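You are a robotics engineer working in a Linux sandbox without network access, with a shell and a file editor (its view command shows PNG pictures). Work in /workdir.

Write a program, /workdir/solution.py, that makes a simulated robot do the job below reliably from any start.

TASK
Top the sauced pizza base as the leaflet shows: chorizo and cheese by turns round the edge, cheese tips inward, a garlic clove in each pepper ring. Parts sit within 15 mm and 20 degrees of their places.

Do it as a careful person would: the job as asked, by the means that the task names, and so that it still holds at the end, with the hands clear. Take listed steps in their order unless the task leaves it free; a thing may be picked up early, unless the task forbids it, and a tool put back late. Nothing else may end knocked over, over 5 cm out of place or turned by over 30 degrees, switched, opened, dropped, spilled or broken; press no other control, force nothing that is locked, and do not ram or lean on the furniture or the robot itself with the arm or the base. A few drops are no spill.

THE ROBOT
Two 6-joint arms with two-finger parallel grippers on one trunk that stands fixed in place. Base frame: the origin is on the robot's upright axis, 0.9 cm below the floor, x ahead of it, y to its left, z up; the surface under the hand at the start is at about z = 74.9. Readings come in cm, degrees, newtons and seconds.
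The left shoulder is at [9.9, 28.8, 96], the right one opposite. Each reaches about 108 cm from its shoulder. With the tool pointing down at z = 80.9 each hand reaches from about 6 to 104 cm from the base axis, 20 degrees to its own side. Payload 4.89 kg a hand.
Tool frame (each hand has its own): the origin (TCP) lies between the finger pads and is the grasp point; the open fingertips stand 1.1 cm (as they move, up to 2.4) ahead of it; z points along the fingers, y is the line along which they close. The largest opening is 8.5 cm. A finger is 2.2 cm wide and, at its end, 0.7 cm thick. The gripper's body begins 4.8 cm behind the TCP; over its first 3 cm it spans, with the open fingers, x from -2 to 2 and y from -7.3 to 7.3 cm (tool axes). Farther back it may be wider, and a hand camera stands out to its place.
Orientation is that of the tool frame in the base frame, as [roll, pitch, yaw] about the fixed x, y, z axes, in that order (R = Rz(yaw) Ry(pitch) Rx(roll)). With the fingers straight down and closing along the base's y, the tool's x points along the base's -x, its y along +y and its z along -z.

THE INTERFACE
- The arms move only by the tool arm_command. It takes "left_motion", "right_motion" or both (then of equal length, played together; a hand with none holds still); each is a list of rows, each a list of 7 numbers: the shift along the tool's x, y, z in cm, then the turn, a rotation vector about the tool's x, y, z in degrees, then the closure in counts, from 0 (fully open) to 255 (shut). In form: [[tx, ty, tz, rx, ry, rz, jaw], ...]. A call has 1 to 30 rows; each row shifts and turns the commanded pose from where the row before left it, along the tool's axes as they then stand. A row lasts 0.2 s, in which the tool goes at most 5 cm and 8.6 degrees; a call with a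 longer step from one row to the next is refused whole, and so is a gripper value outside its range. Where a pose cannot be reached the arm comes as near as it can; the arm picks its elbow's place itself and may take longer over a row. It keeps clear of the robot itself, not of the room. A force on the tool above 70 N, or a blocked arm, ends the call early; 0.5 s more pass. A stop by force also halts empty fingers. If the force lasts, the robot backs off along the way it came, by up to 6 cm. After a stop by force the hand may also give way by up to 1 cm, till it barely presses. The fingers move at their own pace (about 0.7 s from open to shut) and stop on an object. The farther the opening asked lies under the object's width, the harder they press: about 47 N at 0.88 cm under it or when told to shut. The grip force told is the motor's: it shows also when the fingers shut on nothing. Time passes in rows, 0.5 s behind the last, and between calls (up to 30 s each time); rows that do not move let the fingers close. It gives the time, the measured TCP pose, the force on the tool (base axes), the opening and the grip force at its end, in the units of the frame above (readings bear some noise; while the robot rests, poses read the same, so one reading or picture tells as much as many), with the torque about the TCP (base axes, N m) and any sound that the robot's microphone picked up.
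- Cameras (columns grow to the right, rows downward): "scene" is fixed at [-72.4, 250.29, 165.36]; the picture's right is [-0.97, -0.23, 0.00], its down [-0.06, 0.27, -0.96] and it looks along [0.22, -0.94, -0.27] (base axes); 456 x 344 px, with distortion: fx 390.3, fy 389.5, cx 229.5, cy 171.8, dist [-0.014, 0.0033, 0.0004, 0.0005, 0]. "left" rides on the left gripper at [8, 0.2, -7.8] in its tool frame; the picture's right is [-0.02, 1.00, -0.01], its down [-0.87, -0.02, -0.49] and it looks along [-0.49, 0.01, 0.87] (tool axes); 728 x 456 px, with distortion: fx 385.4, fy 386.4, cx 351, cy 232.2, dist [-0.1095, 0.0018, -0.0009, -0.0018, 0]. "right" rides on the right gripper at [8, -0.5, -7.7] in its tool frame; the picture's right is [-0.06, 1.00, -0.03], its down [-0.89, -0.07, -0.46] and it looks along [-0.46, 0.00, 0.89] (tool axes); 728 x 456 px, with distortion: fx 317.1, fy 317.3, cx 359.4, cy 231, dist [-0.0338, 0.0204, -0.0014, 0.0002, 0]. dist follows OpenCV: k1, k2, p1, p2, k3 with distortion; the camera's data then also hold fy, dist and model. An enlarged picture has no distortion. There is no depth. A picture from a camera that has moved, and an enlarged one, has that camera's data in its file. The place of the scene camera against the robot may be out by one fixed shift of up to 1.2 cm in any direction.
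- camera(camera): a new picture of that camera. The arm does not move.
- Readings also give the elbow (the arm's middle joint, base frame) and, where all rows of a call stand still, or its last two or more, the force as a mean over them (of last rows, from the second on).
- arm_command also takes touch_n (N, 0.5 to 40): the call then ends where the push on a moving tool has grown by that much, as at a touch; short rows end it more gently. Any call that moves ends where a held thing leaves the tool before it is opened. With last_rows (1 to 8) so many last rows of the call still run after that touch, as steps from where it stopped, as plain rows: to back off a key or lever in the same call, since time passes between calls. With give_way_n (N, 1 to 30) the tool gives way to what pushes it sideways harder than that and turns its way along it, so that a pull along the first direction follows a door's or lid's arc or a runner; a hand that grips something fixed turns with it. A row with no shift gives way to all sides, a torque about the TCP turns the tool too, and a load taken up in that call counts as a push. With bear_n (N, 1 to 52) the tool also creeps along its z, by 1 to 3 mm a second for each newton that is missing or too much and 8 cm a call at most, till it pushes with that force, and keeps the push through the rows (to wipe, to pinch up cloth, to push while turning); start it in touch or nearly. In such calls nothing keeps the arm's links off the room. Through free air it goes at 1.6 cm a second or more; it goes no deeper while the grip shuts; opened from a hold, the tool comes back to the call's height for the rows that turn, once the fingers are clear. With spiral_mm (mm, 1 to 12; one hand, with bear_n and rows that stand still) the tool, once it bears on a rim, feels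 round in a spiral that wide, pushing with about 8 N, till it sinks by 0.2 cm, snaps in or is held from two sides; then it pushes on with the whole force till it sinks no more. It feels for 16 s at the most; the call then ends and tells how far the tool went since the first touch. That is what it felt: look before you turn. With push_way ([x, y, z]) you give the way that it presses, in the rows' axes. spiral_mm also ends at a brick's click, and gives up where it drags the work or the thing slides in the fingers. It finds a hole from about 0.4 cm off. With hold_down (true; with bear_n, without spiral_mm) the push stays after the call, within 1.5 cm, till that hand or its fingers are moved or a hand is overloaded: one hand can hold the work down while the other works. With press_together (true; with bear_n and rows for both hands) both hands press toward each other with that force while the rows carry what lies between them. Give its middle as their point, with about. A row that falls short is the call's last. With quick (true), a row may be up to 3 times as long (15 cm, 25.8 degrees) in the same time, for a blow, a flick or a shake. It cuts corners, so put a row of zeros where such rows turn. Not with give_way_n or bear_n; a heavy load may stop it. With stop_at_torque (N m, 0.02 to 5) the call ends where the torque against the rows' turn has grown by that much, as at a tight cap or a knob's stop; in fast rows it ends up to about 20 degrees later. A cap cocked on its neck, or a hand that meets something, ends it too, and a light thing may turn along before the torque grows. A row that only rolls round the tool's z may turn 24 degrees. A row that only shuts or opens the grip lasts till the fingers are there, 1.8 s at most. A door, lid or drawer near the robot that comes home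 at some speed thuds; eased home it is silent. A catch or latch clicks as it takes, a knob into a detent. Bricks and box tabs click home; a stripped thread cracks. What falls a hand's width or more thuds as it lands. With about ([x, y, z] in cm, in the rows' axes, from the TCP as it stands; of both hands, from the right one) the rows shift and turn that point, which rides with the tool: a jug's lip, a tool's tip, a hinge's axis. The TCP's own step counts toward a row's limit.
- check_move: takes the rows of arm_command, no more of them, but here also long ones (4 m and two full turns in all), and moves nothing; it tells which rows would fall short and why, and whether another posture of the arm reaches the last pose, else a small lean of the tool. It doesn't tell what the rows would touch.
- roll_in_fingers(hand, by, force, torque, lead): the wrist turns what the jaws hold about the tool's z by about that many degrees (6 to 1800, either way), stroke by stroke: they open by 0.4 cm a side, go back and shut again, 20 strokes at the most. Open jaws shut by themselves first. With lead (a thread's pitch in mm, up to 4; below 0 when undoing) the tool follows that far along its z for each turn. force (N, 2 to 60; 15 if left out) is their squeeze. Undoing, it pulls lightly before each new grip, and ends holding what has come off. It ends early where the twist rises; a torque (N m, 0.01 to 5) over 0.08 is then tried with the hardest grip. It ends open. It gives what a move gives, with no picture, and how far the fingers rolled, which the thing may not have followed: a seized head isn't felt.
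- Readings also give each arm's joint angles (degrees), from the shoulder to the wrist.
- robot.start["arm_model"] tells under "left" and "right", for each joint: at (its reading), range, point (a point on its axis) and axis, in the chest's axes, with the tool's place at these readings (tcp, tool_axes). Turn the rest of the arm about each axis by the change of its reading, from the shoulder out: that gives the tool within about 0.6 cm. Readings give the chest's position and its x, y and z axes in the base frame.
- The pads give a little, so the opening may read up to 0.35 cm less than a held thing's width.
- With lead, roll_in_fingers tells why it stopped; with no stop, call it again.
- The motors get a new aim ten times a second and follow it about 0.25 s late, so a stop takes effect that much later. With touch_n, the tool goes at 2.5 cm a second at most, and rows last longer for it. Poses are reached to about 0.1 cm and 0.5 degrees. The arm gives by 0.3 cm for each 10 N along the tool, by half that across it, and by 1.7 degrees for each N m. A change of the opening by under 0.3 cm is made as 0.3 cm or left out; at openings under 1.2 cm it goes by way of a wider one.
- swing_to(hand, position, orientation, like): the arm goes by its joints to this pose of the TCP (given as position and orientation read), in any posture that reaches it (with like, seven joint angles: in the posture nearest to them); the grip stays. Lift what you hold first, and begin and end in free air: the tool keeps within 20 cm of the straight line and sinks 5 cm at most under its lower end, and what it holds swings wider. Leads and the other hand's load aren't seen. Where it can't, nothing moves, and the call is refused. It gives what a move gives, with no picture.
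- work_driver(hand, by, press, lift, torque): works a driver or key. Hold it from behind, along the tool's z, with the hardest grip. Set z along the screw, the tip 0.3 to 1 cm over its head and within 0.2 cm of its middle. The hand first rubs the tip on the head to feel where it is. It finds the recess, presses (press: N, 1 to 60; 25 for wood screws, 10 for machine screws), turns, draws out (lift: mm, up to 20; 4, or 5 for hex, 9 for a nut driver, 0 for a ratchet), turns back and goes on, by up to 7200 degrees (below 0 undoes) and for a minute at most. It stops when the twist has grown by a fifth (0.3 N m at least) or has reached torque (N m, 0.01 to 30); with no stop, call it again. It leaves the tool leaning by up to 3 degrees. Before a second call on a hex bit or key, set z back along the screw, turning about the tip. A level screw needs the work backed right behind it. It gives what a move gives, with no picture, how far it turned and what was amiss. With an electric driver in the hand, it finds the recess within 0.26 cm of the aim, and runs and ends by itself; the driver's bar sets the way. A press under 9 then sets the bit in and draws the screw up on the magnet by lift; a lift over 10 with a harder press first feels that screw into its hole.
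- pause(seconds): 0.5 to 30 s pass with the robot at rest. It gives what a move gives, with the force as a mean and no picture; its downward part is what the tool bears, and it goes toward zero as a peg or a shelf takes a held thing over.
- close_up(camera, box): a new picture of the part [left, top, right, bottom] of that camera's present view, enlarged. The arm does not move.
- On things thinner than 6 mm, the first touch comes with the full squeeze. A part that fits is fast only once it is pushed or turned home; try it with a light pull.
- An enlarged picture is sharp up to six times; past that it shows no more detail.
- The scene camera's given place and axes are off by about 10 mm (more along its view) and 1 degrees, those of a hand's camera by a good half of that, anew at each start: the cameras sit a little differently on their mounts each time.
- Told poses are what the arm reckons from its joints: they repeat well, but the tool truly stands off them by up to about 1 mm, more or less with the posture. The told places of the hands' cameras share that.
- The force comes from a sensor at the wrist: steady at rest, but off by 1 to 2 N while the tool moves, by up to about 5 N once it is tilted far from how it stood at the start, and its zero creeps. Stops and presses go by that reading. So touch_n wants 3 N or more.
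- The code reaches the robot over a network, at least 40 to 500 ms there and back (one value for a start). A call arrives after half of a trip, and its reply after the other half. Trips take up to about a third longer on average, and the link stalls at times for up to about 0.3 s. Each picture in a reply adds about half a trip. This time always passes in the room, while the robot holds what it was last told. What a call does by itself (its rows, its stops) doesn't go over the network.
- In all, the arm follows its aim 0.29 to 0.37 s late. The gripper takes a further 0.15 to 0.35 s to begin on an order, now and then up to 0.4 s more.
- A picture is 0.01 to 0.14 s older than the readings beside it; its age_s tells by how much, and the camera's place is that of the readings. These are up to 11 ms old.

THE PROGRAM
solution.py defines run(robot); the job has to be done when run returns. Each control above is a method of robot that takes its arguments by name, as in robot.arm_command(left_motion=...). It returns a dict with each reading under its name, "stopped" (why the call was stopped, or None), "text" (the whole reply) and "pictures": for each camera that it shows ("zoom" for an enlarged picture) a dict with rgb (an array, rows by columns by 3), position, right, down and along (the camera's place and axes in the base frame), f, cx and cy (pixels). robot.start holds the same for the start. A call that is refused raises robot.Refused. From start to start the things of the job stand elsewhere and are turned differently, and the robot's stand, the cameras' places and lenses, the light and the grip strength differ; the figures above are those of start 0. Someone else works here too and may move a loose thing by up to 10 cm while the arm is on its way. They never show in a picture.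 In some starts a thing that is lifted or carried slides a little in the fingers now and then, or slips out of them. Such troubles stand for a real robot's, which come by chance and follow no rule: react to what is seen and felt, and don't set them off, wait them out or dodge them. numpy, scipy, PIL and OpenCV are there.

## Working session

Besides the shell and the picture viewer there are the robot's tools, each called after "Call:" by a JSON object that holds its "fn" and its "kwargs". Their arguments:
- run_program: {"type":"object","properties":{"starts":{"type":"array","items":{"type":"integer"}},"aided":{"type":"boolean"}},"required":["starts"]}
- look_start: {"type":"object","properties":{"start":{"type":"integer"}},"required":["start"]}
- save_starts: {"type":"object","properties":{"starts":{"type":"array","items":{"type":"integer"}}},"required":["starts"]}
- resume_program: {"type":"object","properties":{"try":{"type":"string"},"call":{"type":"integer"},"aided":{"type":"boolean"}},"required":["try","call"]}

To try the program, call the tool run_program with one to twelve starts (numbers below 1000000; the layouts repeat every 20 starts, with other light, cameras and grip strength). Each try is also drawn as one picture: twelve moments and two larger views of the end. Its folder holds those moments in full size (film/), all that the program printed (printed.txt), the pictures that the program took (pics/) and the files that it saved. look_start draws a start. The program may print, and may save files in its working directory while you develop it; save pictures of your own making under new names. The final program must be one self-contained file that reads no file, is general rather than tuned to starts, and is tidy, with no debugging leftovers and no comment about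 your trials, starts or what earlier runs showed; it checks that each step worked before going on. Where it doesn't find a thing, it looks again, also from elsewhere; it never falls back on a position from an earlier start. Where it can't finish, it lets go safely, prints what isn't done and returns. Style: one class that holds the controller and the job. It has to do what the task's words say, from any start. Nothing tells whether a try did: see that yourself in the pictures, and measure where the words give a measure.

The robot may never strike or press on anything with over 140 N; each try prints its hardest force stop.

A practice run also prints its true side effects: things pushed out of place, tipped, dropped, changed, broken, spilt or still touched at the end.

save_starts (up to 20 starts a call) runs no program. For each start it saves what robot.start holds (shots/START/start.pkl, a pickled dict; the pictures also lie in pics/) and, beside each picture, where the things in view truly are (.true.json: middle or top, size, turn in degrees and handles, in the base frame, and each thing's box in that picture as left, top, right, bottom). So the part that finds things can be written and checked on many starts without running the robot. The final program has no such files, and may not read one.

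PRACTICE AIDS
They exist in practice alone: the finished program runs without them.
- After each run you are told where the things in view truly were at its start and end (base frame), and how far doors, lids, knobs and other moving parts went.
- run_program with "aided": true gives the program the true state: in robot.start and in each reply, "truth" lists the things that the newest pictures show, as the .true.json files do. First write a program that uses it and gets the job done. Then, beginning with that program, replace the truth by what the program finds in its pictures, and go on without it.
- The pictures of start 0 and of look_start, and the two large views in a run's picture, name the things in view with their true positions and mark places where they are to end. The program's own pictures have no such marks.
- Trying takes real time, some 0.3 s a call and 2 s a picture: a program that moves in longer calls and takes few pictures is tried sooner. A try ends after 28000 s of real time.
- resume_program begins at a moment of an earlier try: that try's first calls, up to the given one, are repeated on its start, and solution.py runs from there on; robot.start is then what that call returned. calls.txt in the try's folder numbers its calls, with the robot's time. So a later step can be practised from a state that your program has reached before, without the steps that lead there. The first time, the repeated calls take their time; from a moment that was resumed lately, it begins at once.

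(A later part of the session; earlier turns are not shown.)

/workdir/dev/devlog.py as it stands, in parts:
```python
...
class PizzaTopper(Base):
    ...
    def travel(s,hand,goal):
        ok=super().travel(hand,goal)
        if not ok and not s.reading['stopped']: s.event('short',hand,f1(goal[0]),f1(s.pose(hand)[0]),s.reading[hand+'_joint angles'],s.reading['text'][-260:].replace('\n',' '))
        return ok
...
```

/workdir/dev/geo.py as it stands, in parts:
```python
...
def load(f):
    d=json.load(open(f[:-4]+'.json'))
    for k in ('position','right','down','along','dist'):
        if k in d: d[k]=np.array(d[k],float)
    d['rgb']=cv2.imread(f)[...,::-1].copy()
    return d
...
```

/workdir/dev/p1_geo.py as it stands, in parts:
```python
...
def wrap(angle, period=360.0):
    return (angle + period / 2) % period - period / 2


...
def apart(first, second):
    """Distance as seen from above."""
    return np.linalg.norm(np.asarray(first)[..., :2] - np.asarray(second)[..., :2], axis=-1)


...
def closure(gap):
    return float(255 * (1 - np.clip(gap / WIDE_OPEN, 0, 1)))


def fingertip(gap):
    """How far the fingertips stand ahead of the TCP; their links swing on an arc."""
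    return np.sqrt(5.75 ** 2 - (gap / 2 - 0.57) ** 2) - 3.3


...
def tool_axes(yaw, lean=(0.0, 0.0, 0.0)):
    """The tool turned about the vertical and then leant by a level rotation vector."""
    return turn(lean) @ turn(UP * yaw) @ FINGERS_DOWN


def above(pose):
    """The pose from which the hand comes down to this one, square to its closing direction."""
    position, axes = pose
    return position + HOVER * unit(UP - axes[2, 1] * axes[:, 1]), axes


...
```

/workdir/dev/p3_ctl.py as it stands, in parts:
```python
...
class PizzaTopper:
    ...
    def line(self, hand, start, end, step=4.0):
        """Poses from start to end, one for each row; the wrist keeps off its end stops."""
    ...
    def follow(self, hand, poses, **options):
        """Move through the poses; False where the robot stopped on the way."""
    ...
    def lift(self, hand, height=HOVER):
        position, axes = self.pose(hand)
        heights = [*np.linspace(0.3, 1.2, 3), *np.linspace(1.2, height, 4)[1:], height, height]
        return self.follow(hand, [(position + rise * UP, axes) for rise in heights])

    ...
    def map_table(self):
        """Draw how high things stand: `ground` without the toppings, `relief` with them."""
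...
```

```bash
cd /workdir/dev; cat mk.sh; ls; python3 - <<'E'
import pickle
s=pickle.load(open('/workdir/shots/19/start.pkl','rb')) if __import__('os').path.exists('/workdir/shots/19') else None
print(list(s.keys()) if s else None)
d=pickle.load(open('/workdir/runs/019_start19/data.pkl','rb'))
for t in d['T'][:30]: print(t)
E
```

```text
cd /workdir/dev; cat p[0-9]_*.py "$@" | grep -v "#DEV" > ../solution.py; python3 -c "exec(open('/workdir/solution.py').read())"
above.png
base.py
c.py
cal.py
cal0.npy
cal0.pkl
cal1.pkl
cal3.npy
cal3.pkl
cal7.npy
cal7.pkl
cand.pkl
collect.py
collect2.py
crust.py
det0.pkl
det1.pkl
det3.pkl
det7.pkl
devlog.py
exp1.py
exp2.py
gar.pkl
ge.py
geo.py
gr.py
gs.py
gs2.py
gs3.py
gset.py
gx.py
l.py
leaf0.png
leaf22.png
lg.sh
m.py
mk.sh
mont0.png
mont1.png
mont2.png
mont3.png
mont4.png
mos.py
off.py
old1
old2
p1_geo.py
p2_vision.py
p3_ctl.py
p4_job.py
shapes.pkl
shp.py
sw.py
sw2.py
t.png
t1.py
t10.py
t11.py
t12.py
t13.py
t14.py
t15.py
t16.py
t17.py
t18.py
t19.py
t2.png
t2.py
t20.py
t21.py
t22.py
t23.py
t24.py
t3.py
t30.py
t4.py
t5.py
t6.py
t7.py
t8.py
t9.py
['stopped', 'text', 'clock', 'left_position', 'left_orientation', 'left_force', 'left_wrist_torque', 'left_finger_gap', 'left_grasp_force', 'left_joint angles', 'left_elbow', 'right_position', 'right_orientation', 'right_force', 'right_wrist_torque', 'right_finger_gap', 'right_grasp_force', 'right_joint angles', 'right_elbow', 'chest position', 'chest axes', 'pictures', 'arm_model']
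{'name': 'chorizo slice', 'centre': [56.1, 17.7, 75.1], 'size': [3.4, 3.4, 0.7], 'yaw': -30.0, 'tilt': 0, 'foot_top_z': [74.7, 75.5], 'seen': 0}
{'name': 'sheep cheese piece', 'centre': [60.3, 1.9, 75.1], 'size': [3.5, 2.8, 0.8], 'yaw': 115.0, 'tilt': 0, 'foot_top_z': [74.7, 75.5], 'seen': 0}
{'name': 'chorizo slice', 'centre': [69.9, 24.4, 76.3], 'size': [3.4, 3.4, 0.7], 'yaw': 87.0, 'tilt': 0, 'foot_top_z': [75.9, 76.7], 'seen': 0}
{'name': 'sheep cheese piece', 'centre': [71.4, -45.6, 75.1], 'size': [3.5, 2.8, 0.8], 'yaw': -3.0, 'tilt': 0, 'foot_top_z': [74.7, 75.5], 'seen': 0}
{'name': 'chorizo slice', 'centre': [62.7, 34.5, 75.1], 'size': [3.4, 3.4, 0.7], 'yaw': -99.0, 'tilt': 0, 'foot_top_z': [74.7, 75.5], 'seen': 0}
{'name': 'sheep cheese piece', 'centre': [60.1, -11.0, 75.1], 'size': [3.5, 2.8, 0.8], 'yaw': -16.0, 'tilt': 0, 'foot_top_z': [74.7, 75.5], 'seen': 0}
{'name': 'chorizo slice', 'centre': [78.7, 41.3, 76.3], 'size': [3.4, 3.4, 0.7], 'yaw': 58.0, 'tilt': 0, 'foot_top_z': [75.9, 76.7], 'seen': 0}
{'name': 'sheep cheese piece', 'centre': [68.2, -36.6, 76.3], 'size': [3.5, 2.8, 0.8], 'yaw': -85.0, 'tilt': 0, 'foot_top_z': [75.9, 76.8], 'seen': 0}
{'name': 'chorizo slice', 'centre': [56.7, 36.4, 75.1], 'size': [3.4, 3.4, 0.7], 'yaw': -25.0, 'tilt': 0, 'foot_top_z': [74.7, 75.5], 'seen': 0}
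{'name': 'sheep cheese piece', 'centre': [104.2, -30.1, 75.1], 'size': [3.5, 2.8, 0.8], 'yaw': -22.0, 'tilt': 0, 'foot_top_z': [74.7, 75.5], 'seen': 0}
{'name': 'chorizo slice', 'centre': [78.4, 50.6, 75.1], 'size': [3.4, 3.4, 0.7], 'yaw': 168.0, 'tilt': 0, 'foot_top_z': [74.7, 75.5], 'seen': 0}
{'name': 'sheep cheese piece', 'centre': [64.8, -25.6, 76.3], 'size': [3.5, 2.8, 0.8], 'yaw': 122.0, 'tilt': 0, 'foot_top_z': [75.9, 76.8], 'seen': 0}
{'name': 'yellow pepper ring', 'centre': [81.5, -23.0, 76.3], 'size': [4.9, 4.6, 0.8], 'yaw': 140.0, 'tilt': 0, 'foot_top_z': [75.9, 76.8], 'seen': 0}
{'name': 'garlic clove', 'centre': [103.3, 40.9, 75.3], 'size': [2.3, 1.3, 1.1], 'yaw': -45.0, 'tilt': 0, 'foot_top_z': [74.7, 75.8], 'seen': 0}
{'name': 'green pepper ring', 'centre': [85.8, 40.2, 76.3], 'size': [4.9, 4.6, 0.8], 'yaw': -115.0, 'tilt': 0, 'foot_top_z': [75.9, 76.8], 'seen': 0}
{'name': 'garlic clove', 'centre': [95.2, -13.4, 75.3], 'size': [2.3, 1.3, 1.1], 'yaw': -138.0, 'tilt': 0, 'foot_top_z': [74.7, 75.8], 'seen': 0}
{'name': 'yellow pepper ring', 'centre': [82.3, 27.9, 76.3], 'size': [4.9, 4.6, 0.8], 'yaw': 155.0, 'tilt': 0, 'foot_top_z': [75.9, 76.8], 'seen': 15}
{'name': 'garlic clove', 'centre': [95.7, 41.8, 75.3], 'size': [2.3, 1.3, 1.1], 'yaw': -7.0, 'tilt': 0, 'foot_top_z': [74.7, 75.8], 'seen': 20}
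{'name': 'green pepper ring', 'centre': [81.3, -14.8, 76.3], 'size': [4.9, 4.6, 0.8], 'yaw': 66.0, 'tilt': 0, 'foot_top_z': [75.9, 76.8], 'seen': 20}
{'name': 'maple topping board', 'centre': [80.0, 32.3, 75.3], 'size': [23.3, 26.6, 1.2], 'yaw': -92.0, 'tilt': 0, 'foot_top_z': [74.7, 75.9], 'seen': 20}
{'name': 'leaflet', 'centre': [108.2, 2.4, 88.3], 'size': [43.2, 19.8, 27.3], 'yaw': -92.0, 'tilt': 0, 'foot_top_z': [74.7, 102.0], 'seen': 20}
{'name': 'sauced pizza base', 'centre': [80.3, 3.8, 76.2], 'size': [27.2, 27.2, 3.0], 'yaw': -75.0, 'tilt': 0, 'foot_top_z': [74.7, 77.7], 'seen': 20}
{'name': 'garlic clove', 'centre': [99.4, -27.9, 75.3], 'size': [2.3, 1.3, 1.1], 'yaw': 104.0, 'tilt': 0, 'foot_top_z': [74.7, 75.8], 'seen': 21}
{'name': 'walnut topping board', 'centre': [77.2, -25.8, 75.3], 'size': [23.3, 26.6, 1.2], 'yaw': -79.0, 'tilt': 0, 'foot_top_z': [74.7, 75.9], 'seen': 22}
{'name': 'yellow pepper ring', 'centre': [81.5, -23.0, 80.8], 'size': [4.9, 4.6, 0.8], 'yaw': 140.0, 'tilt': 0, 'foot_top_z': [80.3, 81.2], 'seen': 35}
{'name': 'yellow pepper ring', 'centre': [76.3, 2.7, 80.6], 'size': [4.9, 4.6, 0.8], 'yaw': -167.0, 'tilt': 0, 'foot_top_z': [80.1, 81.0], 'seen': 36}
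{'name': 'yellow pepper ring', 'centre': [76.4, 2.6, 76.3], 'size': [4.9, 4.6, 0.8], 'yaw': -167.0, 'tilt': 0, 'foot_top_z': [75.8, 76.7], 'seen': 38}
{'name': 'yellow pepper ring', 'centre': [82.5, 28.1, 80.8], 'size': [4.9, 4.6, 0.8], 'yaw': 147.0, 'tilt': 0, 'foot_top_z': [80.4, 81.2], 'seen': 42}
{'name': 'yellow pepper ring', 'centre': [84.2, 4.8, 80.7], 'size': [4.9, 4.6, 0.8], 'yaw': 97.0, 'tilt': 0, 'foot_top_z': [80.3, 81.1], 'seen': 43}
{'name': 'yellow pepper ring', 'centre': [84.2, 4.9, 76.3], 'size': [4.9, 4.6, 0.8], 'yaw': 97.0, 'tilt': 0, 'foot_top_z': [75.9, 76.7], 'seen': 45}
```

```bash
cd /workdir/dev; cat > exp3.py <<'E'


import pickle
def run(robot):
    s=PizzaTopper(robot); out=open('log.txt','w')
    def say(*a): print(*a,file=out,flush=True)
    r=robot.check_move(left_motion=[[0,0,0,0,0,0,0]]); say(list(r.keys()), r['text'][:300])
    r=robot.pause(seconds=.5); say(list(r.keys()), r['text'][:900])
    r=robot.camera(camera='left'); say(list(r.keys()), r['text'][:300])
    def poll():
        r=robot.check_move(left_motion=[[0,0,0,0,0,0,0]])
        if 'left_finger_gap' not in r: r=robot.close_up(camera='scene',box=[0,0,40,30])
        return r
    for i in range(16):
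        r=robot.arm_command(left_motion=[[0,0,0,0,0,0,closure(4.6)]]*2); t0=r['clock']; line=['%.2f'%r['left_finger_gap']]
        r=robot.arm_command(left_motion=[[0,0,.05*(-1)**i,0,0,0,closure(3.1)]])
        if i==0: say(r['text'])
        for k in range(12):
            if 'left_finger_gap' in r: line.append('%.2f:%.2f'%(r['clock']-t0,r['left_finger_gap']))
            r=poll()
        say(*line)
    for i in range(60):
        r=robot.arm_command(left_motion=[[0,0,0,0,0,0,closure(4.6)]]*2); t0=r['clock']
        r=robot.arm_command(left_motion=[[0,0,0,0,0,0,closure(3.1)]]*2)
        say('still %.2f:%.2f'%(r['clock']-t0,r['left_finger_gap']))
E
sh mk.sh exp3.py
```

```text
(no output)
```

Call:
{"fn": "run_program", "kwargs": {"starts": [19], "aided": true}}

```text
start 19: the program ran to its end; ended at 276 s after 539 calls; force stops 0; side effects: none; picture: runs/020_start19/film.png
truly, at the start (base frame, cm): chorizo slice middle [56.1, 17.7, 75.1], turned -30.0 degrees; sheep cheese piece middle [60.3, 1.9, 75.1], turned 115.0 degrees; chorizo slice middle [69.9, 24.4, 76.3], turned 87.0 degrees; sheep cheese piece middle [71.4, -45.6, 75.1], turned -3.0 degrees; chorizo slice middle [62.7, 34.5, 75.1], turned -99.0 degrees; sheep cheese piece middle [60.1, -11.0, 75.1], turned -16.0 degrees; chorizo slice middle [78.7, 41.3, 76.3], turned 58.0 degrees; sheep cheese piece middle [68.2, -36.6, 76.3], turned -85.0 degrees; chorizo slice middle [56.7, 36.4, 75.1], turned -25.0 degrees; sheep cheese piece middle [104.2, -30.1, 75.1], turned -22.0 degrees; chorizo slice middle [78.4, 50.6, 75.1], turned 168.0 degrees; sheep cheese piece middle [64.8, -25.6, 76.3], turned 122.0 degrees; yellow pepper ring middle [81.5, -23.0, 76.3], turned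 140.0 degrees; garlic clove middle [103.3, 40.9, 75.3], turned -45.0 degrees; green pepper ring middle [85.8, 40.2, 76.3], turned -115.0 degrees; garlic clove middle [95.2, -13.4, 75.3], turned -138.0 degrees
truly, at the end (base frame, cm): chorizo slice middle [56.1, 17.7, 75.1], turned -30.0 degrees; sheep cheese piece middle [60.3, 1.9, 75.1], turned 115.0 degrees; chorizo slice middle [69.9, 24.4, 76.3], turned 87.0 degrees; sheep cheese piece middle [71.4, -45.6, 75.1], turned -3.0 degrees; chorizo slice middle [62.7, 34.5, 75.1], turned -99.0 degrees; sheep cheese piece middle [60.1, -11.0, 75.1], turned -16.0 degrees; chorizo slice middle [78.7, 41.3, 76.3], turned 58.0 degrees; sheep cheese piece middle [68.2, -36.6, 76.3], turned -85.0 degrees; chorizo slice middle [56.7, 36.4, 75.1], turned -25.0 degrees; sheep cheese piece middle [104.2, -30.1, 75.1], turned -22.0 degrees; chorizo slice middle [78.4, 50.6, 75.1], turned 168.0 degrees; sheep cheese piece middle [64.8, -25.6, 76.3], turned 122.0 degrees; yellow pepper ring middle [81.5, -23.0, 76.3], turned 140.0 degrees; garlic clove middle [103.3, 40.9, 75.3], turned -45.0 degrees; green pepper ring middle [85.8, 40.2, 76.3], turned -115.0 degrees; garlic clove middle [95.2, -13.4, 75.3], turned -138.0 degrees
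```

```bash
cd /workdir/runs/020_start19; grep -v "^still" log.txt | cut -c1-330 | head -70; grep "^still" log.txt | cut -c7- | tr '\n' ' '
```

```text
['stopped', 'text', 'every row is in reach', 'truth', 'pictures'] every row is in reach
['stopped', 'text', 'clock', 'left_position', 'left_orientation', 'left_force', 'left_mean force', 'left_wrist_torque', 'left_finger_gap', 'left_grasp_force', 'left_joint angles', 'left_elbow', 'right_position', 'right_orientation', 'right_force', 'right_mean force', 'right_wrist_torque', 'right_finger_gap', 'right_grasp_force',
left_position: [49.61, 36.73, 108.02]
left_orientation: [179.9, -0.2, 179.8]
left_force: [-0.2, 0.0, 0.0]
left_mean force: [-0.02, 0.0, 0.0]
left_wrist_torque: [0.0, -0.03, 0.0]
left_finger_gap: 8.52
left_grasp_force: 0.0
left_joint angles: [-10.8, -9.3, 0.0, 107.6, 98.2, 90.1, -11.0]
left_elbow: [-0.6, 40.0, 137.9]
right_position: [55.37, -8.78, 103.72]
right_orientation: [180.0, 0.0, 179.9]
right_force: [0.0, 0.4, -0.1]
right_mean force: [-0.02, 0.13, -0.06]
right_wrist_torque: [-0.05, -0.01, 0.0]
right_finger_gap: 8.52
right_grasp_force: 0.0
right_joint angles: [20.9, 13.5, 0.0, 90.4, 103.9, 90.0, 21.0]
right_elbow: [14.99, -37.82, 137.29]
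chest position: [-0.0, -0.01, 96.01]
chest axes: [[1.0, 0.0, 0.0], [0.0, 1.0, 0.0], [0.0, 0.0, 1.0]]
['stopped', 'text', 'taken', 'truth', 'pictures'] taken
clock: 4.4
left_position: [49.61, 36.73, 108.02]
left_orientation: [179.9, -0.2, 179.8]
left_force: [0.1, -0.1, 0.3]
left_wrist_torque: [0.03, 0.02, 0.0]
left_finger_gap: 3.12
left_grasp_force: 0.0
left_joint angles: [-10.8, -9.3, 0.0, 107.6, 98.2, 90.1, -11.0]
left_elbow: [-0.6, 40.0, 137.9]
right_position: [55.37, -8.78, 103.72]
right_orientation: [180.0, 0.0, 179.9]
right_force: [-0.2, 0.3, 0.0]
right_wrist_torque: [-0.04, -0.02, 0.01]
right_finger_gap: 8.52
right_grasp_force: 0.0
right_joint angles: [20.9, 13.5, 0.0, 90.4, 103.9, 90.0, 21.0]
right_elbow: [14.99, -37.82, 137.29]
left joints allow a turn about the tool's z of: [160.0, -180.0]
chest position: [-0.0, -0.01, 96.01]
chest axes: [[1.0, 0.0, 0.0], [0.0, 1.0, 0.0], [0.0, 0.0, 1.0]]
4.65 1.30:3.12
4.65 1.30:3.12
4.65 1.40:3.12
4.65 1.30:3.12
4.65 1.40:3.12
4.65 1.40:3.12
4.65 1.30:3.12
4.65 1.30:3.12
4.65 1.30:3.12
4.65 1.30:3.12
4.65 1.40:3.12
4.65 1.30:3.12
4.65 1.30:3.12
4.65 1.30:3.12
4.65 1.80:3.12
4.65 1.30:3.12
1.50:3.12 1.70:3.12 1.50:3.12 1.50:3.12 1.50:3.12 1.50:3.12 1.50:3.12 1.50:3.12 1.50:3.12 1.60:3.12 1.30:3.12 1.50:3.12 1.50:3.12 1.70:3.12 1.60:3.12 1.50:3.12 1.70:3.12 1.50:3.12 1.50:3.12 1.50:3.12 1.60:3.12 1.50:3.12 1.80:3.12 1.50:3.12 1.60:3.12 1.50:3.12 1.60:3.12 1.50:3.12 1.60:3.12 1.50:3.12 1.60:3.12 1.50:3.12 1.60:3.12 1.50:3.12 1.60:3.12 1.50:3.12 1.70:3.12 1.50:3.12 1.50:3.12 1.50:3.12 1.50:3.12 1.50:3.12 1.60:3.12 1.70:3.12 1.60:3.12 1.50:3.12 1.80:3.12 1.50:3.12 1.80:3.12 1.70:3.12 1.60:3.12 1.50:3.12 1.60:3.12 1.50:3.12 1.60:3.12 1.50:3.12 1.60:3.12 1.50:3.12 1.60:3.12 1.70:3.12 
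```

```bash
cd /workdir/dev; cat > exp4.py <<'E'


import pickle
def run(robot):
    s=PizzaTopper(robot); out=open('log.txt','w'); rng=np.random.default_rng(1); rec=[]
    def say(*a): print(*a,file=out,flush=True)
    T=robot.start['truth']
    hand='right'
    ch=[t for t in T if 'cheese' in t['name'] and t['tilt']<1]
    def free(t): return min(apart(t['centre'],u['centre']) for u in T if u is not t and max(u['size'])<8)
    ch=sorted([t for t in ch if t['centre'][0]<85 and t['centre'][1]<15],key=lambda t:-free(t))
    s.table=min(t['foot_top_z'][0] for t in T); s.map_table(); s.relief+=4
    def cmd(rows,**k):
        t0=s.reading['clock']; s.reading=robot.arm_command(**{hand+'_motion':rows},**k); r=s.reading
        return dict(dt=r['clock']-t0,gap=r[hand+'_finger_gap'],F=r[hand+'_grasp_force'],stop=bool(r['stopped']),fz=r[hand+'_force'][2])
    for t in ch[:3]:
        w=t['size'][0]; first=True
        def pose(h): return (np.r_[t['centre'][:2],t['foot_top_z'][0]+h+fingertip(w-.15)],tool_axes(wrap(t['yaw']+90,180)))
        s.gap[hand]=w+1.3; s.travel(hand,above(pose(.4))); s.follow(hand,s.line(hand,s.pose(hand),pose(.4),1)+[pose(.4)]*2)
        a=cmd([[0]*6+[closure(w-.15)]]*2); say('first',t,a)
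        if a['F']>1: w=a['gap']
        for i in range(90):
            room=rng.choice([1.3,.6,.25]); sq=rng.choice([.06,.12,.2]); mode=rng.choice(['two','one','move','ramp','turn'])
            cmd([[0]*6+[closure(w+room)]])
            c=closure(w-sq)
            if mode=='two': rows=[[0]*6+[c]]*2
            if mode=='one': rows=[[0]*6+[c]]
            if mode=='move': rows=[[.3,0,0,0,0,0,c],[-.3,0,0,0,0,0,c]]+[[0]*6+[c]]*4
            if mode=='turn': rows=[[0,0,0,0,0,3,c],[0,0,0,0,0,-3,c]]+[[0]*6+[c]]*4
            if mode=='ramp': rows=[[0]*6+[closure(g)] for g in np.arange(w-sq,w+room-.29,.31)[::-1]]+[[0]*6+[c]]
            a=cmd(rows); a.update(room=room,sq=sq,mode=mode,w=w); rec.append(a)
            say(mode,room,sq,'dt %.1f gap %.2f F %.1f'%(a['dt'],a['gap']-w,a['F']),'STOP' if a['stop'] else '')
        s.gap[hand]=w+1.3; cmd([[0]*6+[closure(w+1.3)]]); s.lift(hand,8)
        pickle.dump(rec,open('rec.pkl','wb'))
E
sh mk.sh exp4.py
```

```text
(no output)
```

Call:
{"fn": "run_program", "kwargs": {"starts": [19,15], "aided": true}}

```text
start 19: the program ran to its end; ended at 872 s after 556 calls; force stops 0; side effects: none; picture: runs/021_start19/film.png
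truly, at the start (base frame, cm): chorizo slice middle [56.1, 17.7, 75.1], turned -30.0 degrees; sheep cheese piece middle [60.3, 1.9, 75.1], turned 115.0 degrees; chorizo slice middle [69.9, 24.4, 76.3], turned 87.0 degrees; sheep cheese piece middle [71.4, -45.6, 75.1], turned -3.0 degrees; chorizo slice middle [62.7, 34.5, 75.1], turned -99.0 degrees; sheep cheese piece middle [60.1, -11.0, 75.1], turned -16.0 degrees; chorizo slice middle [78.7, 41.3, 76.3], turned 58.0 degrees; sheep cheese piece middle [68.2, -36.6, 76.3], turned -85.0 degrees; chorizo slice middle [56.7, 36.4, 75.1], turned -25.0 degrees; sheep cheese piece middle [104.2, -30.1, 75.1], turned -22.0 degrees; chorizo slice middle [78.4, 50.6, 75.1], turned 168.0 degrees; sheep cheese piece middle [64.8, -25.6, 76.3], turned 122.0 degrees; yellow pepper ring middle [81.5, -23.0, 76.3], turned 140.0 degrees; garlic clove middle [103.3, 40.9, 75.3], turned -45.0 degrees; green pepper ring middle [85.8, 40.2, 76.3], turned -115.0 degrees; garlic clove middle [95.2, -13.4, 75.3], turned -138.0 degrees
truly, at the end (base frame, cm): chorizo slice middle [56.1, 17.7, 75.1], turned -30.0 degrees; sheep cheese piece middle [61.6, 2.4, 75.1], turned 129.0 degrees; chorizo slice middle [69.9, 24.4, 76.3], turned 87.0 degrees; sheep cheese piece middle [71.4, -45.6, 75.1], turned -3.0 degrees; chorizo slice middle [62.7, 34.5, 75.1], turned -99.0 degrees; sheep cheese piece middle [60.4, -9.3, 75.1], turned -13.0 degrees; chorizo slice middle [78.7, 41.3, 76.3], turned 58.0 degrees; sheep cheese piece middle [68.2, -36.6, 76.3], turned -85.0 degrees; chorizo slice middle [56.7, 36.4, 75.1], turned -25.0 degrees; sheep cheese piece middle [104.2, -30.1, 75.1], turned -22.0 degrees; chorizo slice middle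 [78.4, 50.6, 75.1], turned 168.0 degrees; sheep cheese piece middle [66.1, -24.9, 76.3], turned 131.0 degrees; yellow pepper ring middle [81.5, -23.0, 76.3], turned 140.0 degrees; garlic clove middle [103.3, 40.9, 75.3], turned -45.0 degrees; green pepper ring middle [85.8, 40.2, 76.3], turned -115.0 degrees; garlic clove middle [95.2, -13.4, 75.3], turned -138.0 degrees

start 15: the program ran to its end; ended at 885 s after 556 calls; force stops 0; side effects: none; picture: runs/021_start15/film.png
truly, at the start (base frame, cm): chorizo slice middle [71.3, 24.1, 75.2], turned -109.0 degrees; sheep cheese piece middle [78.9, -25.0, 75.3], turned 28.0 degrees; chorizo slice middle [58.5, 3.3, 73.9], turned -68.0 degrees; sheep cheese piece middle [77.8, -48.5, 74.0], turned 170.0 degrees; chorizo slice middle [76.3, 36.1, 75.2], turned 32.0 degrees; sheep cheese piece middle [66.5, -31.8, 75.3], turned -68.0 degrees; chorizo slice middle [53.8, 20.8, 73.9], turned -25.0 degrees; sheep cheese piece middle [58.3, -18.4, 74.0], turned -131.0 degrees; chorizo slice middle [55.6, 11.2, 73.9], turned -158.0 degrees; sheep cheese piece middle [106.9, -25.7, 74.0], turned -110.0 degrees; chorizo slice middle [57.0, -10.3, 73.9], turned 102.0 degrees; sheep cheese piece middle [85.7, -38.5, 75.3], turned 135.0 degrees; green pepper ring middle [83.4, 28.4, 75.3], turned -1.0 degrees; garlic clove middle [88.9, 42.4, 74.1], turned 152.0 degrees; yellow pepper ring middle [80.3, 20.7, 75.3], turned -49.0 degrees; garlic clove middle [90.4, -23.0, 75.4], turned -32.0 degrees
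truly, at the end (base frame, cm): chorizo slice middle [71.3, 24.1, 75.2], turned -109.0 degrees; sheep cheese piece middle [79.6, -26.3, 75.3], turned 34.0 degrees; chorizo slice middle [58.5, 3.3, 73.9], turned -68.0 degrees; sheep cheese piece middle [72.0, -47.5, 74.0], turned 171.0 degrees; chorizo slice middle [76.3, 36.1, 75.2], turned 32.0 degrees; sheep cheese piece middle [67.9, -31.2, 75.3], turned -67.0 degrees; chorizo slice middle [53.8, 20.8, 73.9], turned -25.0 degrees; chorizo slice middle [55.6, 11.2, 73.9], turned -158.0 degrees; sheep cheese piece middle [106.9, -25.7, 74.0], turned -110.0 degrees; chorizo slice middle [57.0, -10.3, 73.9], turned 102.0 degrees; sheep cheese piece middle [85.7, -38.5, 75.3], turned 135.0 degrees; green pepper ring middle [83.4, 28.4, 75.3], turned -1.0 degrees; garlic clove middle [88.9, 42.4, 74.1], turned 152.0 degrees; yellow pepper ring middle [80.3, 20.7, 75.3], turned -49.0 degrees; garlic clove middle [90.4, -23.0, 75.4], turned -32.0 degrees; green pepper ring middle [84.3, -20.4, 75.3], turned -144.0 degrees
```

```bash
cd /workdir/runs; for d in 021_start19 021_start15; do grep first $d/log.txt | cut -c1-260; done; head -45 021_start19/log.txt | tail -44 | paste - - | cut -c1-150
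```

```text
first {'name': 'sheep cheese piece', 'centre': [60.3, 1.9, 75.1], 'size': [3.5, 2.8, 0.8], 'yaw': 115.0, 'tilt': 0, 'foot_top_z': [74.7, 75.5]} {'dt': 1.5000000000000009, 'gap': 3.51, 'F': 6.0, 'stop': False, 'fz': 0.4}
first {'name': 'sheep cheese piece', 'centre': [60.1, -11.0, 75.1], 'size': [3.5, 2.8, 0.8], 'yaw': -16.0, 'tilt': 0, 'foot_top_z': [74.7, 75.5]} {'dt': 1.8000000000000114, 'gap': 3.51, 'F': 5.5, 'stop': False, 'fz': 1.0}
first {'name': 'sheep cheese piece', 'centre': [64.8, -25.6, 76.3], 'size': [3.5, 2.8, 0.8], 'yaw': 122.0, 'tilt': 0, 'foot_top_z': [75.9, 76.8]} {'dt': 1.5, 'gap': 3.51, 'F': 5.5, 'stop': False, 'fz': 0.0}
first {'name': 'sheep cheese piece', 'centre': [66.5, -31.8, 75.3], 'size': [3.9, 3.1, 0.9], 'yaw': -68.0, 'tilt': 0, 'foot_top_z': [74.8, 75.7]} {'dt': 1.6000000000000005, 'gap': 3.84, 'F': 3.1, 'stop': False, 'fz': 0.0}
first {'name': 'sheep cheese piece', 'centre': [77.8, -48.5, 74.0], 'size': [3.9, 3.1, 0.9], 'yaw': 170.0, 'tilt': 0, 'foot_top_z': [73.5, 74.5]} {'dt': 1.6000000000000227, 'gap': 3.8, 'F': 0.1, 'stop': False, 'fz': 0.9}
first {'name': 'sheep cheese piece', 'centre': [78.9, -25.0, 75.3], 'size': [3.9, 3.1, 0.9], 'yaw': 28.0, 'tilt': 0, 'foot_top_z': [74.8, 75.7]} {'dt': 1.6000000000000227, 'gap': 3.84, 'F': 1.6, 'stop': False, 'fz': 1.8}
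ramp 0.6 0.12 dt 1.7 gap 0.00 F 3.6 	two 0.25 0.06 dt 1.2 gap 0.00 F 0.8 
one 0.25 0.2 dt 1.3 gap 0.00 F 6.1 	move 1.3 0.2 dt 1.9 gap 0.00 F 7.0 
one 1.3 0.2 dt 1.6 gap -0.03 F 9.7 	move 0.6 0.12 dt 1.9 gap 0.00 F 1.8 
turn 1.3 0.06 dt 2.0 gap 0.00 F 1.2 	move 0.25 0.2 dt 1.9 gap 0.00 F 9.6 
move 0.25 0.06 dt 1.9 gap 0.00 F 2.2 	one 0.25 0.06 dt 1.6 gap 0.00 F 0.0 
turn 1.3 0.12 dt 1.9 gap 0.00 F 2.3 	move 1.3 0.12 dt 2.0 gap 0.00 F 3.6 
move 0.25 0.06 dt 2.0 gap 0.00 F 1.0 	ramp 1.3 0.06 dt 2.1 gap 0.00 F 0.5 
move 1.3 0.06 dt 1.9 gap 0.00 F 0.1 	turn 0.6 0.06 dt 1.9 gap 0.00 F 2.9 
two 0.25 0.2 dt 1.3 gap 0.00 F 5.6 	move 0.25 0.06 dt 1.9 gap 0.00 F 1.8 
ramp 0.25 0.06 dt 1.1 gap 0.00 F 0.1 	turn 1.3 0.06 dt 1.9 gap 0.06 F 3.0 
one 0.6 0.12 dt 2.2 gap 0.06 F 0.1 	ramp 1.3 0.12 dt 2.1 gap 0.06 F 3.9 
one 0.6 0.2 dt 1.1 gap 0.00 F 6.7 	turn 0.6 0.2 dt 1.9 gap 0.06 F 8.0 
ramp 0.6 0.06 dt 1.5 gap 0.06 F 1.4 	move 0.6 0.2 dt 1.9 gap 0.06 F 9.6 
move 0.6 0.06 dt 1.9 gap 0.06 F 1.4 	turn 0.6 0.2 dt 1.9 gap 0.06 F 6.2 
turn 1.3 0.12 dt 1.9 gap 0.06 F 4.5 	turn 1.3 0.12 dt 2.5 gap 0.09 F 4.6 
ramp 0.6 0.12 dt 2.3 gap 0.09 F 5.0 	ramp 0.6 0.2 dt 1.6 gap 0.06 F 9.0 
move 1.3 0.06 dt 2.2 gap -0.03 F 0.1 	ramp 0.25 0.06 dt 1.2 gap -0.03 F 0.0 
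turn 0.25 0.2 dt 2.0 gap -0.24 F 0.1 	turn 1.3 0.12 dt 1.9 gap -0.12 F 0.1 
move 0.6 0.06 dt 2.0 gap -0.03 F 0.0 	turn 1.3 0.06 dt 1.9 gap -0.03 F 0.1 
turn 0.25 0.2 dt 1.9 gap -0.24 F 0.0 	move 0.25 0.06 dt 2.0 gap -0.03 F 0.1 
turn 0.6 0.06 dt 1.9 gap -0.03 F 0.0 	ramp 1.3 0.2 dt 2.2 gap -0.24 F 0.0 
move 1.3 0.2 dt 1.9 gap -0.24 F 0.2 	one 0.25 0.2 dt 1.8 gap -0.24 F 0.1 
```

```bash
cd /workdir/runs; python3 - <<'E'
import pickle,numpy as np
for d in ('021_start19','021_start15'):
    R=pickle.load(open(d+'/rec.pkl','rb'))
    for b in range(3):
        r=R[b*90:(b+1)*90]
        last=max([i for i,a in enumerate(r) if a['F']>1],default=0)
        print(d,b,'last contact',last,'stops',[(i,a['mode'],a['room'],a['sq'],round(a['dt'],1)) for i,a in enumerate(r) if a['stop']])
        print('   ',' '.join('%s%.1f/%.2f:%.1fs,%.2f,%.0fN'%(a['mode'][:2],a['room'],a['sq'],a['dt'],a['gap']-a['w'],a['F']) for a in r[:last+2] if a['dt']>(2.15 if a['mode'] in('move','turn','ramp') else 1.95)or a['F']>12))
E
```

```text
021_start19 0 last contact 31 stops []
    on0.6/0.12:2.2s,0.06,0N tu1.3/0.12:2.5s,0.09,5N ra0.6/0.12:2.3s,0.09,5N mo1.3/0.06:2.2s,-0.03,0N
021_start19 1 last contact 82 stops [(28, np.str_('move'), np.float64(1.3), np.float64(0.12), 2.6), (54, np.str_('turn'), np.float64(0.6), np.float64(0.06), 2.6), (70, np.str_('ramp'), np.float64(1.3), np.float64(0.06), 2.8), (71, np.str_('two'), np.float64(0.6), np.float64(0.06), 2.1)]
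    mo1.3/0.12:2.6s,0.00,4N on1.3/0.12:2.3s,0.00,5N tu0.6/0.06:2.6s,0.09,4N mo0.6/0.12:2.6s,0.06,8N on0.6/0.12:2.2s,0.06,8N ra1.3/0.06:2.8s,0.09,2N tw0.6/0.06:2.1s,0.66,2N on1.3/0.12:2.3s,0.06,7N ra0.2/0.06:1.1s,0.06,34N ra1.3/0.20:2.9s,0.06,9N tw0.6/0.12:2.2s,0.06,7N ra1.3/0.12:2.2s,0.06,5N tw1.3/0.12:2.1s,0.06,8N tw1.3/0.12:2.3s,0.06,8N
021_start19 2 last contact 27 stops [(20, np.str_('move'), np.float64(0.25), np.float64(0.06), 2.0)]
    tw1.3/0.12:2.2s,0.09,7N on0.2/0.12:2.0s,0.06,5N
021_start15 0 last contact 87 stops [(10, np.str_('turn'), np.float64(1.3), np.float64(0.12), 2.3)]
    tu1.3/0.12:2.3s,0.08,0N ra1.3/0.20:2.2s,-0.16,1N ra1.3/0.06:2.2s,-0.08,0N ra1.3/0.20:2.2s,-0.12,0N ra1.3/0.20:2.2s,-0.12,1N ra1.3/0.06:2.2s,-0.08,0N
021_start15 1 last contact 0 stops []
    
021_start15 2 last contact 30 stops [(18, np.str_('move'), np.float64(0.25), np.float64(0.2), 2.2)]
    tu0.6/0.12:2.6s,0.04,6N mo0.2/0.20:2.2s,-0.12,6N
```

```bash
cd /workdir/runs; python3 - <<'E'
import pickle,numpy as np
R=pickle.load(open('021_start19/rec.pkl','rb'))
for b,n in ((1,84),(2,30)):
    r=R[b*90:b*90+n]
    print(' | '.join('%s %.1f u%.2f %.1fs %.1fN%s'%(a['mode'][:2],a['room'],a['gap']-a['w']+a['sq'],a['dt'],a['F'],'*'*a['stop']) for a in r))
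    print()
E
```

```text
ra 0.2 u0.20 1.5s 6.7N | tu 0.6 u0.12 1.9s 4.6N | on 0.2 u0.20 1.4s 6.2N | tw 0.6 u0.12 1.5s 4.3N | mo 1.3 u0.12 2.0s 3.2N | tw 1.3 u0.06 1.5s 0.5N | on 0.2 u0.12 1.1s 3.5N | on 0.2 u0.20 1.1s 6.7N | ra 0.2 u0.20 1.3s 6.8N | tw 0.6 u0.17 1.7s 10.0N | mo 1.3 u0.17 1.9s 9.8N | on 0.6 u0.17 1.5s 9.3N | tu 0.6 u0.26 2.0s 9.6N | ra 1.3 u0.26 2.1s 9.9N | tu 0.2 u0.12 1.9s 2.0N | on 0.6 u0.26 1.6s 9.7N | mo 1.3 u0.26 1.9s 7.4N | tu 0.6 u0.20 1.9s 6.5N | tu 1.3 u0.12 1.9s 4.7N | mo 0.2 u0.12 1.9s 3.4N | tw 0.6 u0.06 1.6s 1.9N | tu 0.6 u0.20 1.9s 5.2N | tw 0.2 u0.06 1.1s 1.3N | ra 0.2 u0.20 1.5s 6.2N | tu 0.2 u0.12 1.9s 4.5N | on 0.6 u0.12 1.4s 3.6N | ra 0.6 u0.12 1.5s 3.5N | tw 0.6 u0.12 1.5s 0.7N | mo 1.3 u0.12 2.6s 3.5N* | on 0.2 u0.20 1.1s 6.1N | tu 0.6 u0.20 1.9s 7.3N | on 0.6 u0.20 1.1s 7.3N | on 0.6 u0.20 1.3s 7.4N | on 1.3 u0.20 1.3s 6.9N | on 0.6 u0.20 1.3s 7.1N | tu 1.3 u0.06 2.0s 2.1N | on 1.3 u0.12 2.3s 4.6N | ra 0.2 u0.20 1.5s 6.2N | tu 0.6 u0.12 1.9s 3.8N | tw 0.2 u0.12 1.8s 4.2N | mo 1.3 u0.12 1.9s 3.8N | mo 0.6 u0.20 2.0s 6.4N | on 0.2 u0.06 1.5s 1.1N | mo 1.3 u0.06 2.0s 0.5N | ra 1.3 u0.12 1.9s 4.2N | ra 0.2 u0.12 1.1s 3.8N | tw 1.3 u0.20 1.7s 6.5N | ra 0.2 u0.06 1.7s 1.5N | on 1.3 u0.06 1.8s 0.3N | on 0.2 u0.20 1.4s 6.0N | tu 0.6 u0.12 1.9s 1.9N | mo 0.2 u0.18 1.9s 4.8N | tw 0.6 u0.20 1.5s 6.8N | ra 0.6 u0.20 1.6s 8.9N | tu 0.6 u0.15 2.6s 3.8N* | ra 1.3 u0.18 2.1s 8.7N | mo 0.6 u0.18 2.6s 7.9N | tu 1.3 u0.15 2.0s 4.8N | ra 0.2 u0.15 1.2s 3.6N | tw 0.6 u0.29 1.5s 10.7N | tu 0.2 u0.29 1.9s 10.5N | tw 1.3 u0.21 1.6s 9.4N | mo 1.3 u0.15 1.9s 4.1N | tw 1.3 u0.26 1.8s 9.8N | on 0.6 u0.18 2.2s 7.7N | tu 0.6 u0.29 2.0s 10.0N | on 1.3 u0.29 1.3s 10.0N | ra 0.2 u0.21 1.1s 4.6N | on 0.6 u0.29 1.7s 8.6N | tw 0.2 u0.29 1.3s 10.2N | ra 1.3 u0.15 2.8s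 2.3N* | tw 0.6 u0.72 2.1s 2.0N* | tw 0.2 u0.21 1.3s 6.3N | on 1.3 u0.18 2.3s 7.3N | ra 0.2 u0.12 1.1s 33.6N | ra 1.3 u0.26 2.9s 9.4N | tw 0.6 u0.21 1.3s 5.1N | tw 0.6 u0.18 2.2s 7.2N | ra 1.3 u0.18 2.2s 4.7N | tw 0.2 u0.12 1.1s 4.3N | tw 1.3 u0.18 2.1s 7.6N | tw 1.3 u0.18 2.3s 7.5N | on 1.3 u0.12 1.4s 4.3N | mo 0.6 u0.00 1.9s 0.1N

tw 0.2 u0.06 1.1s 1.0N | on 0.6 u0.12 1.4s 2.5N | mo 0.6 u0.20 1.9s 6.6N | tw 0.6 u0.12 1.5s 4.7N | tw 0.2 u0.20 1.3s 6.9N | tw 0.6 u0.20 1.5s 7.1N | tu 1.3 u0.06 1.9s 1.0N | tw 0.6 u0.20 1.3s 5.8N | mo 0.2 u0.12 2.0s 3.7N | tw 0.6 u0.06 1.3s 0.4N | tu 0.6 u0.20 2.0s 6.0N | tu 0.2 u0.18 2.0s 5.1N | mo 1.3 u0.26 1.9s 6.5N | tw 0.2 u0.26 1.5s 6.8N | mo 0.2 u0.12 1.9s 1.8N | tu 1.3 u0.12 1.9s 3.3N | tu 0.6 u0.21 1.9s 9.3N | on 0.2 u0.15 1.6s 4.7N | mo 0.2 u0.29 1.9s 10.2N | tw 1.3 u0.21 2.2s 7.2N | mo 0.2 u0.99 2.0s 1.2N* | mo 0.6 u0.18 1.9s 5.7N | on 0.2 u0.18 2.0s 4.9N | mo 0.6 u0.26 1.9s 6.0N | on 0.6 u0.26 1.4s 6.9N | tu 0.6 u0.26 1.9s 6.9N | mo 0.6 u0.12 1.9s 1.5N | mo 0.6 u0.20 1.9s 9.0N | mo 0.6 u0.06 1.9s 0.0N | on 1.3 u0.06 1.3s 0.2N
```

```bash
cd /workdir/dev; cat > exp4.py <<'E'


import pickle
def run(robot):
    s=PizzaTopper(robot); out=open('log.txt','w'); rng=np.random.default_rng(1); rec=[]
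    def say(*a): print(*a,file=out,flush=True)
    T=robot.start['truth']
    def free(t): return min(apart(t['centre'],u['centre']) for u in T if u is not t and max(u['size'])<8)
    s.table=min(t['foot_top_z'][0] for t in T); s.map_table(); s.relief+=4
    def cmd(rows,**k):
        t0=s.reading['clock']; s.reading=robot.arm_command(**{hand+'_motion':rows},**k) if rows else robot.pause(seconds=.5); r=s.reading
        return dict(dt=r['clock']-t0,gap=r[hand+'_finger_gap'],F=r[hand+'_grasp_force'],stop=bool(r['stopped']),fz=r[hand+'_force'][2])
    hand='right'
    for room in (.4,1.3):
        line=[]
        for c in range(140,166):
            cmd([[0]*6+[c-room*30]]); line.append('%.2f'%(cmd([[0]*6+[c]])['gap']-8.5*(1-c/255)))
        say('free',room,*line)
    for name,off,n in (('cheese',90,130),('garlic',0,130)):
        ch=sorted([t for t in T if name in t['name'] and t['tilt']<1 and t['centre'][0]<92],key=lambda t:-free(t))
        if not ch: continue
        t=ch[0]; hand='right' if t['centre'][1]<10 else 'left'
        w=t['size'][0 if off else 1]
        def pose(h): return (np.r_[t['centre'][:2],t['foot_top_z'][0]+h+fingertip(w-.15)],tool_axes(wrap(t['yaw']+off,180)))
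        s.gap[hand]=w+1.3; s.travel(hand,above(pose(.3))); s.follow(hand,s.line(hand,s.pose(hand),pose(.3),1)+[pose(.3)]*2)
        a=cmd([[0]*6+[closure(w-.2)]]*2); say('first',t,a)
        if a['F']>1: w=a['gap']
        for i in range(n):
            room=rng.choice([1.3,.4]); sq=rng.uniform(.02,.36)
            s.gap[hand]=w+room
            if i%6==0 or a['stop'] or abs(a['gap']-w)>.045:
                cmd([[0]*6+[closure(w+1.3)]])
                tr=[u for u in robot.close_up(camera=hand,box=[200,100,520,450])['truth'] if name in u['name'] and apart(u['centre'],t['centre'])<3]
                if not tr: say('gone'); break
                t=tr[0]
                if t['tilt']>3: say('tilt',t); break
                s.follow(hand,s.line(hand,s.pose(hand),pose(.3),1)+[pose(.3)]*2)
            else: cmd([[0]*6+[closure(w+room)]])
            a=cmd([[0]*6+[closure(w-sq)]]); b=cmd(None); a.update(room=room,sq=sq,name=name,w=w,after=b); rec.append(a)
            say(name,room,'%.2f'%sq,'dt %.1f gap %.2f F %.1f'%(a['dt'],a['gap']-w,a['F']),'STOP' if a['stop'] else '',b)
        s.gap[hand]=w+1.3; cmd([[0]*6+[closure(w+1.3)]]); s.lift(hand,8)
        pickle.dump(rec,open('rec.pkl','wb'))
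E
sh mk.sh exp4.py
```

```text
(no output)
```

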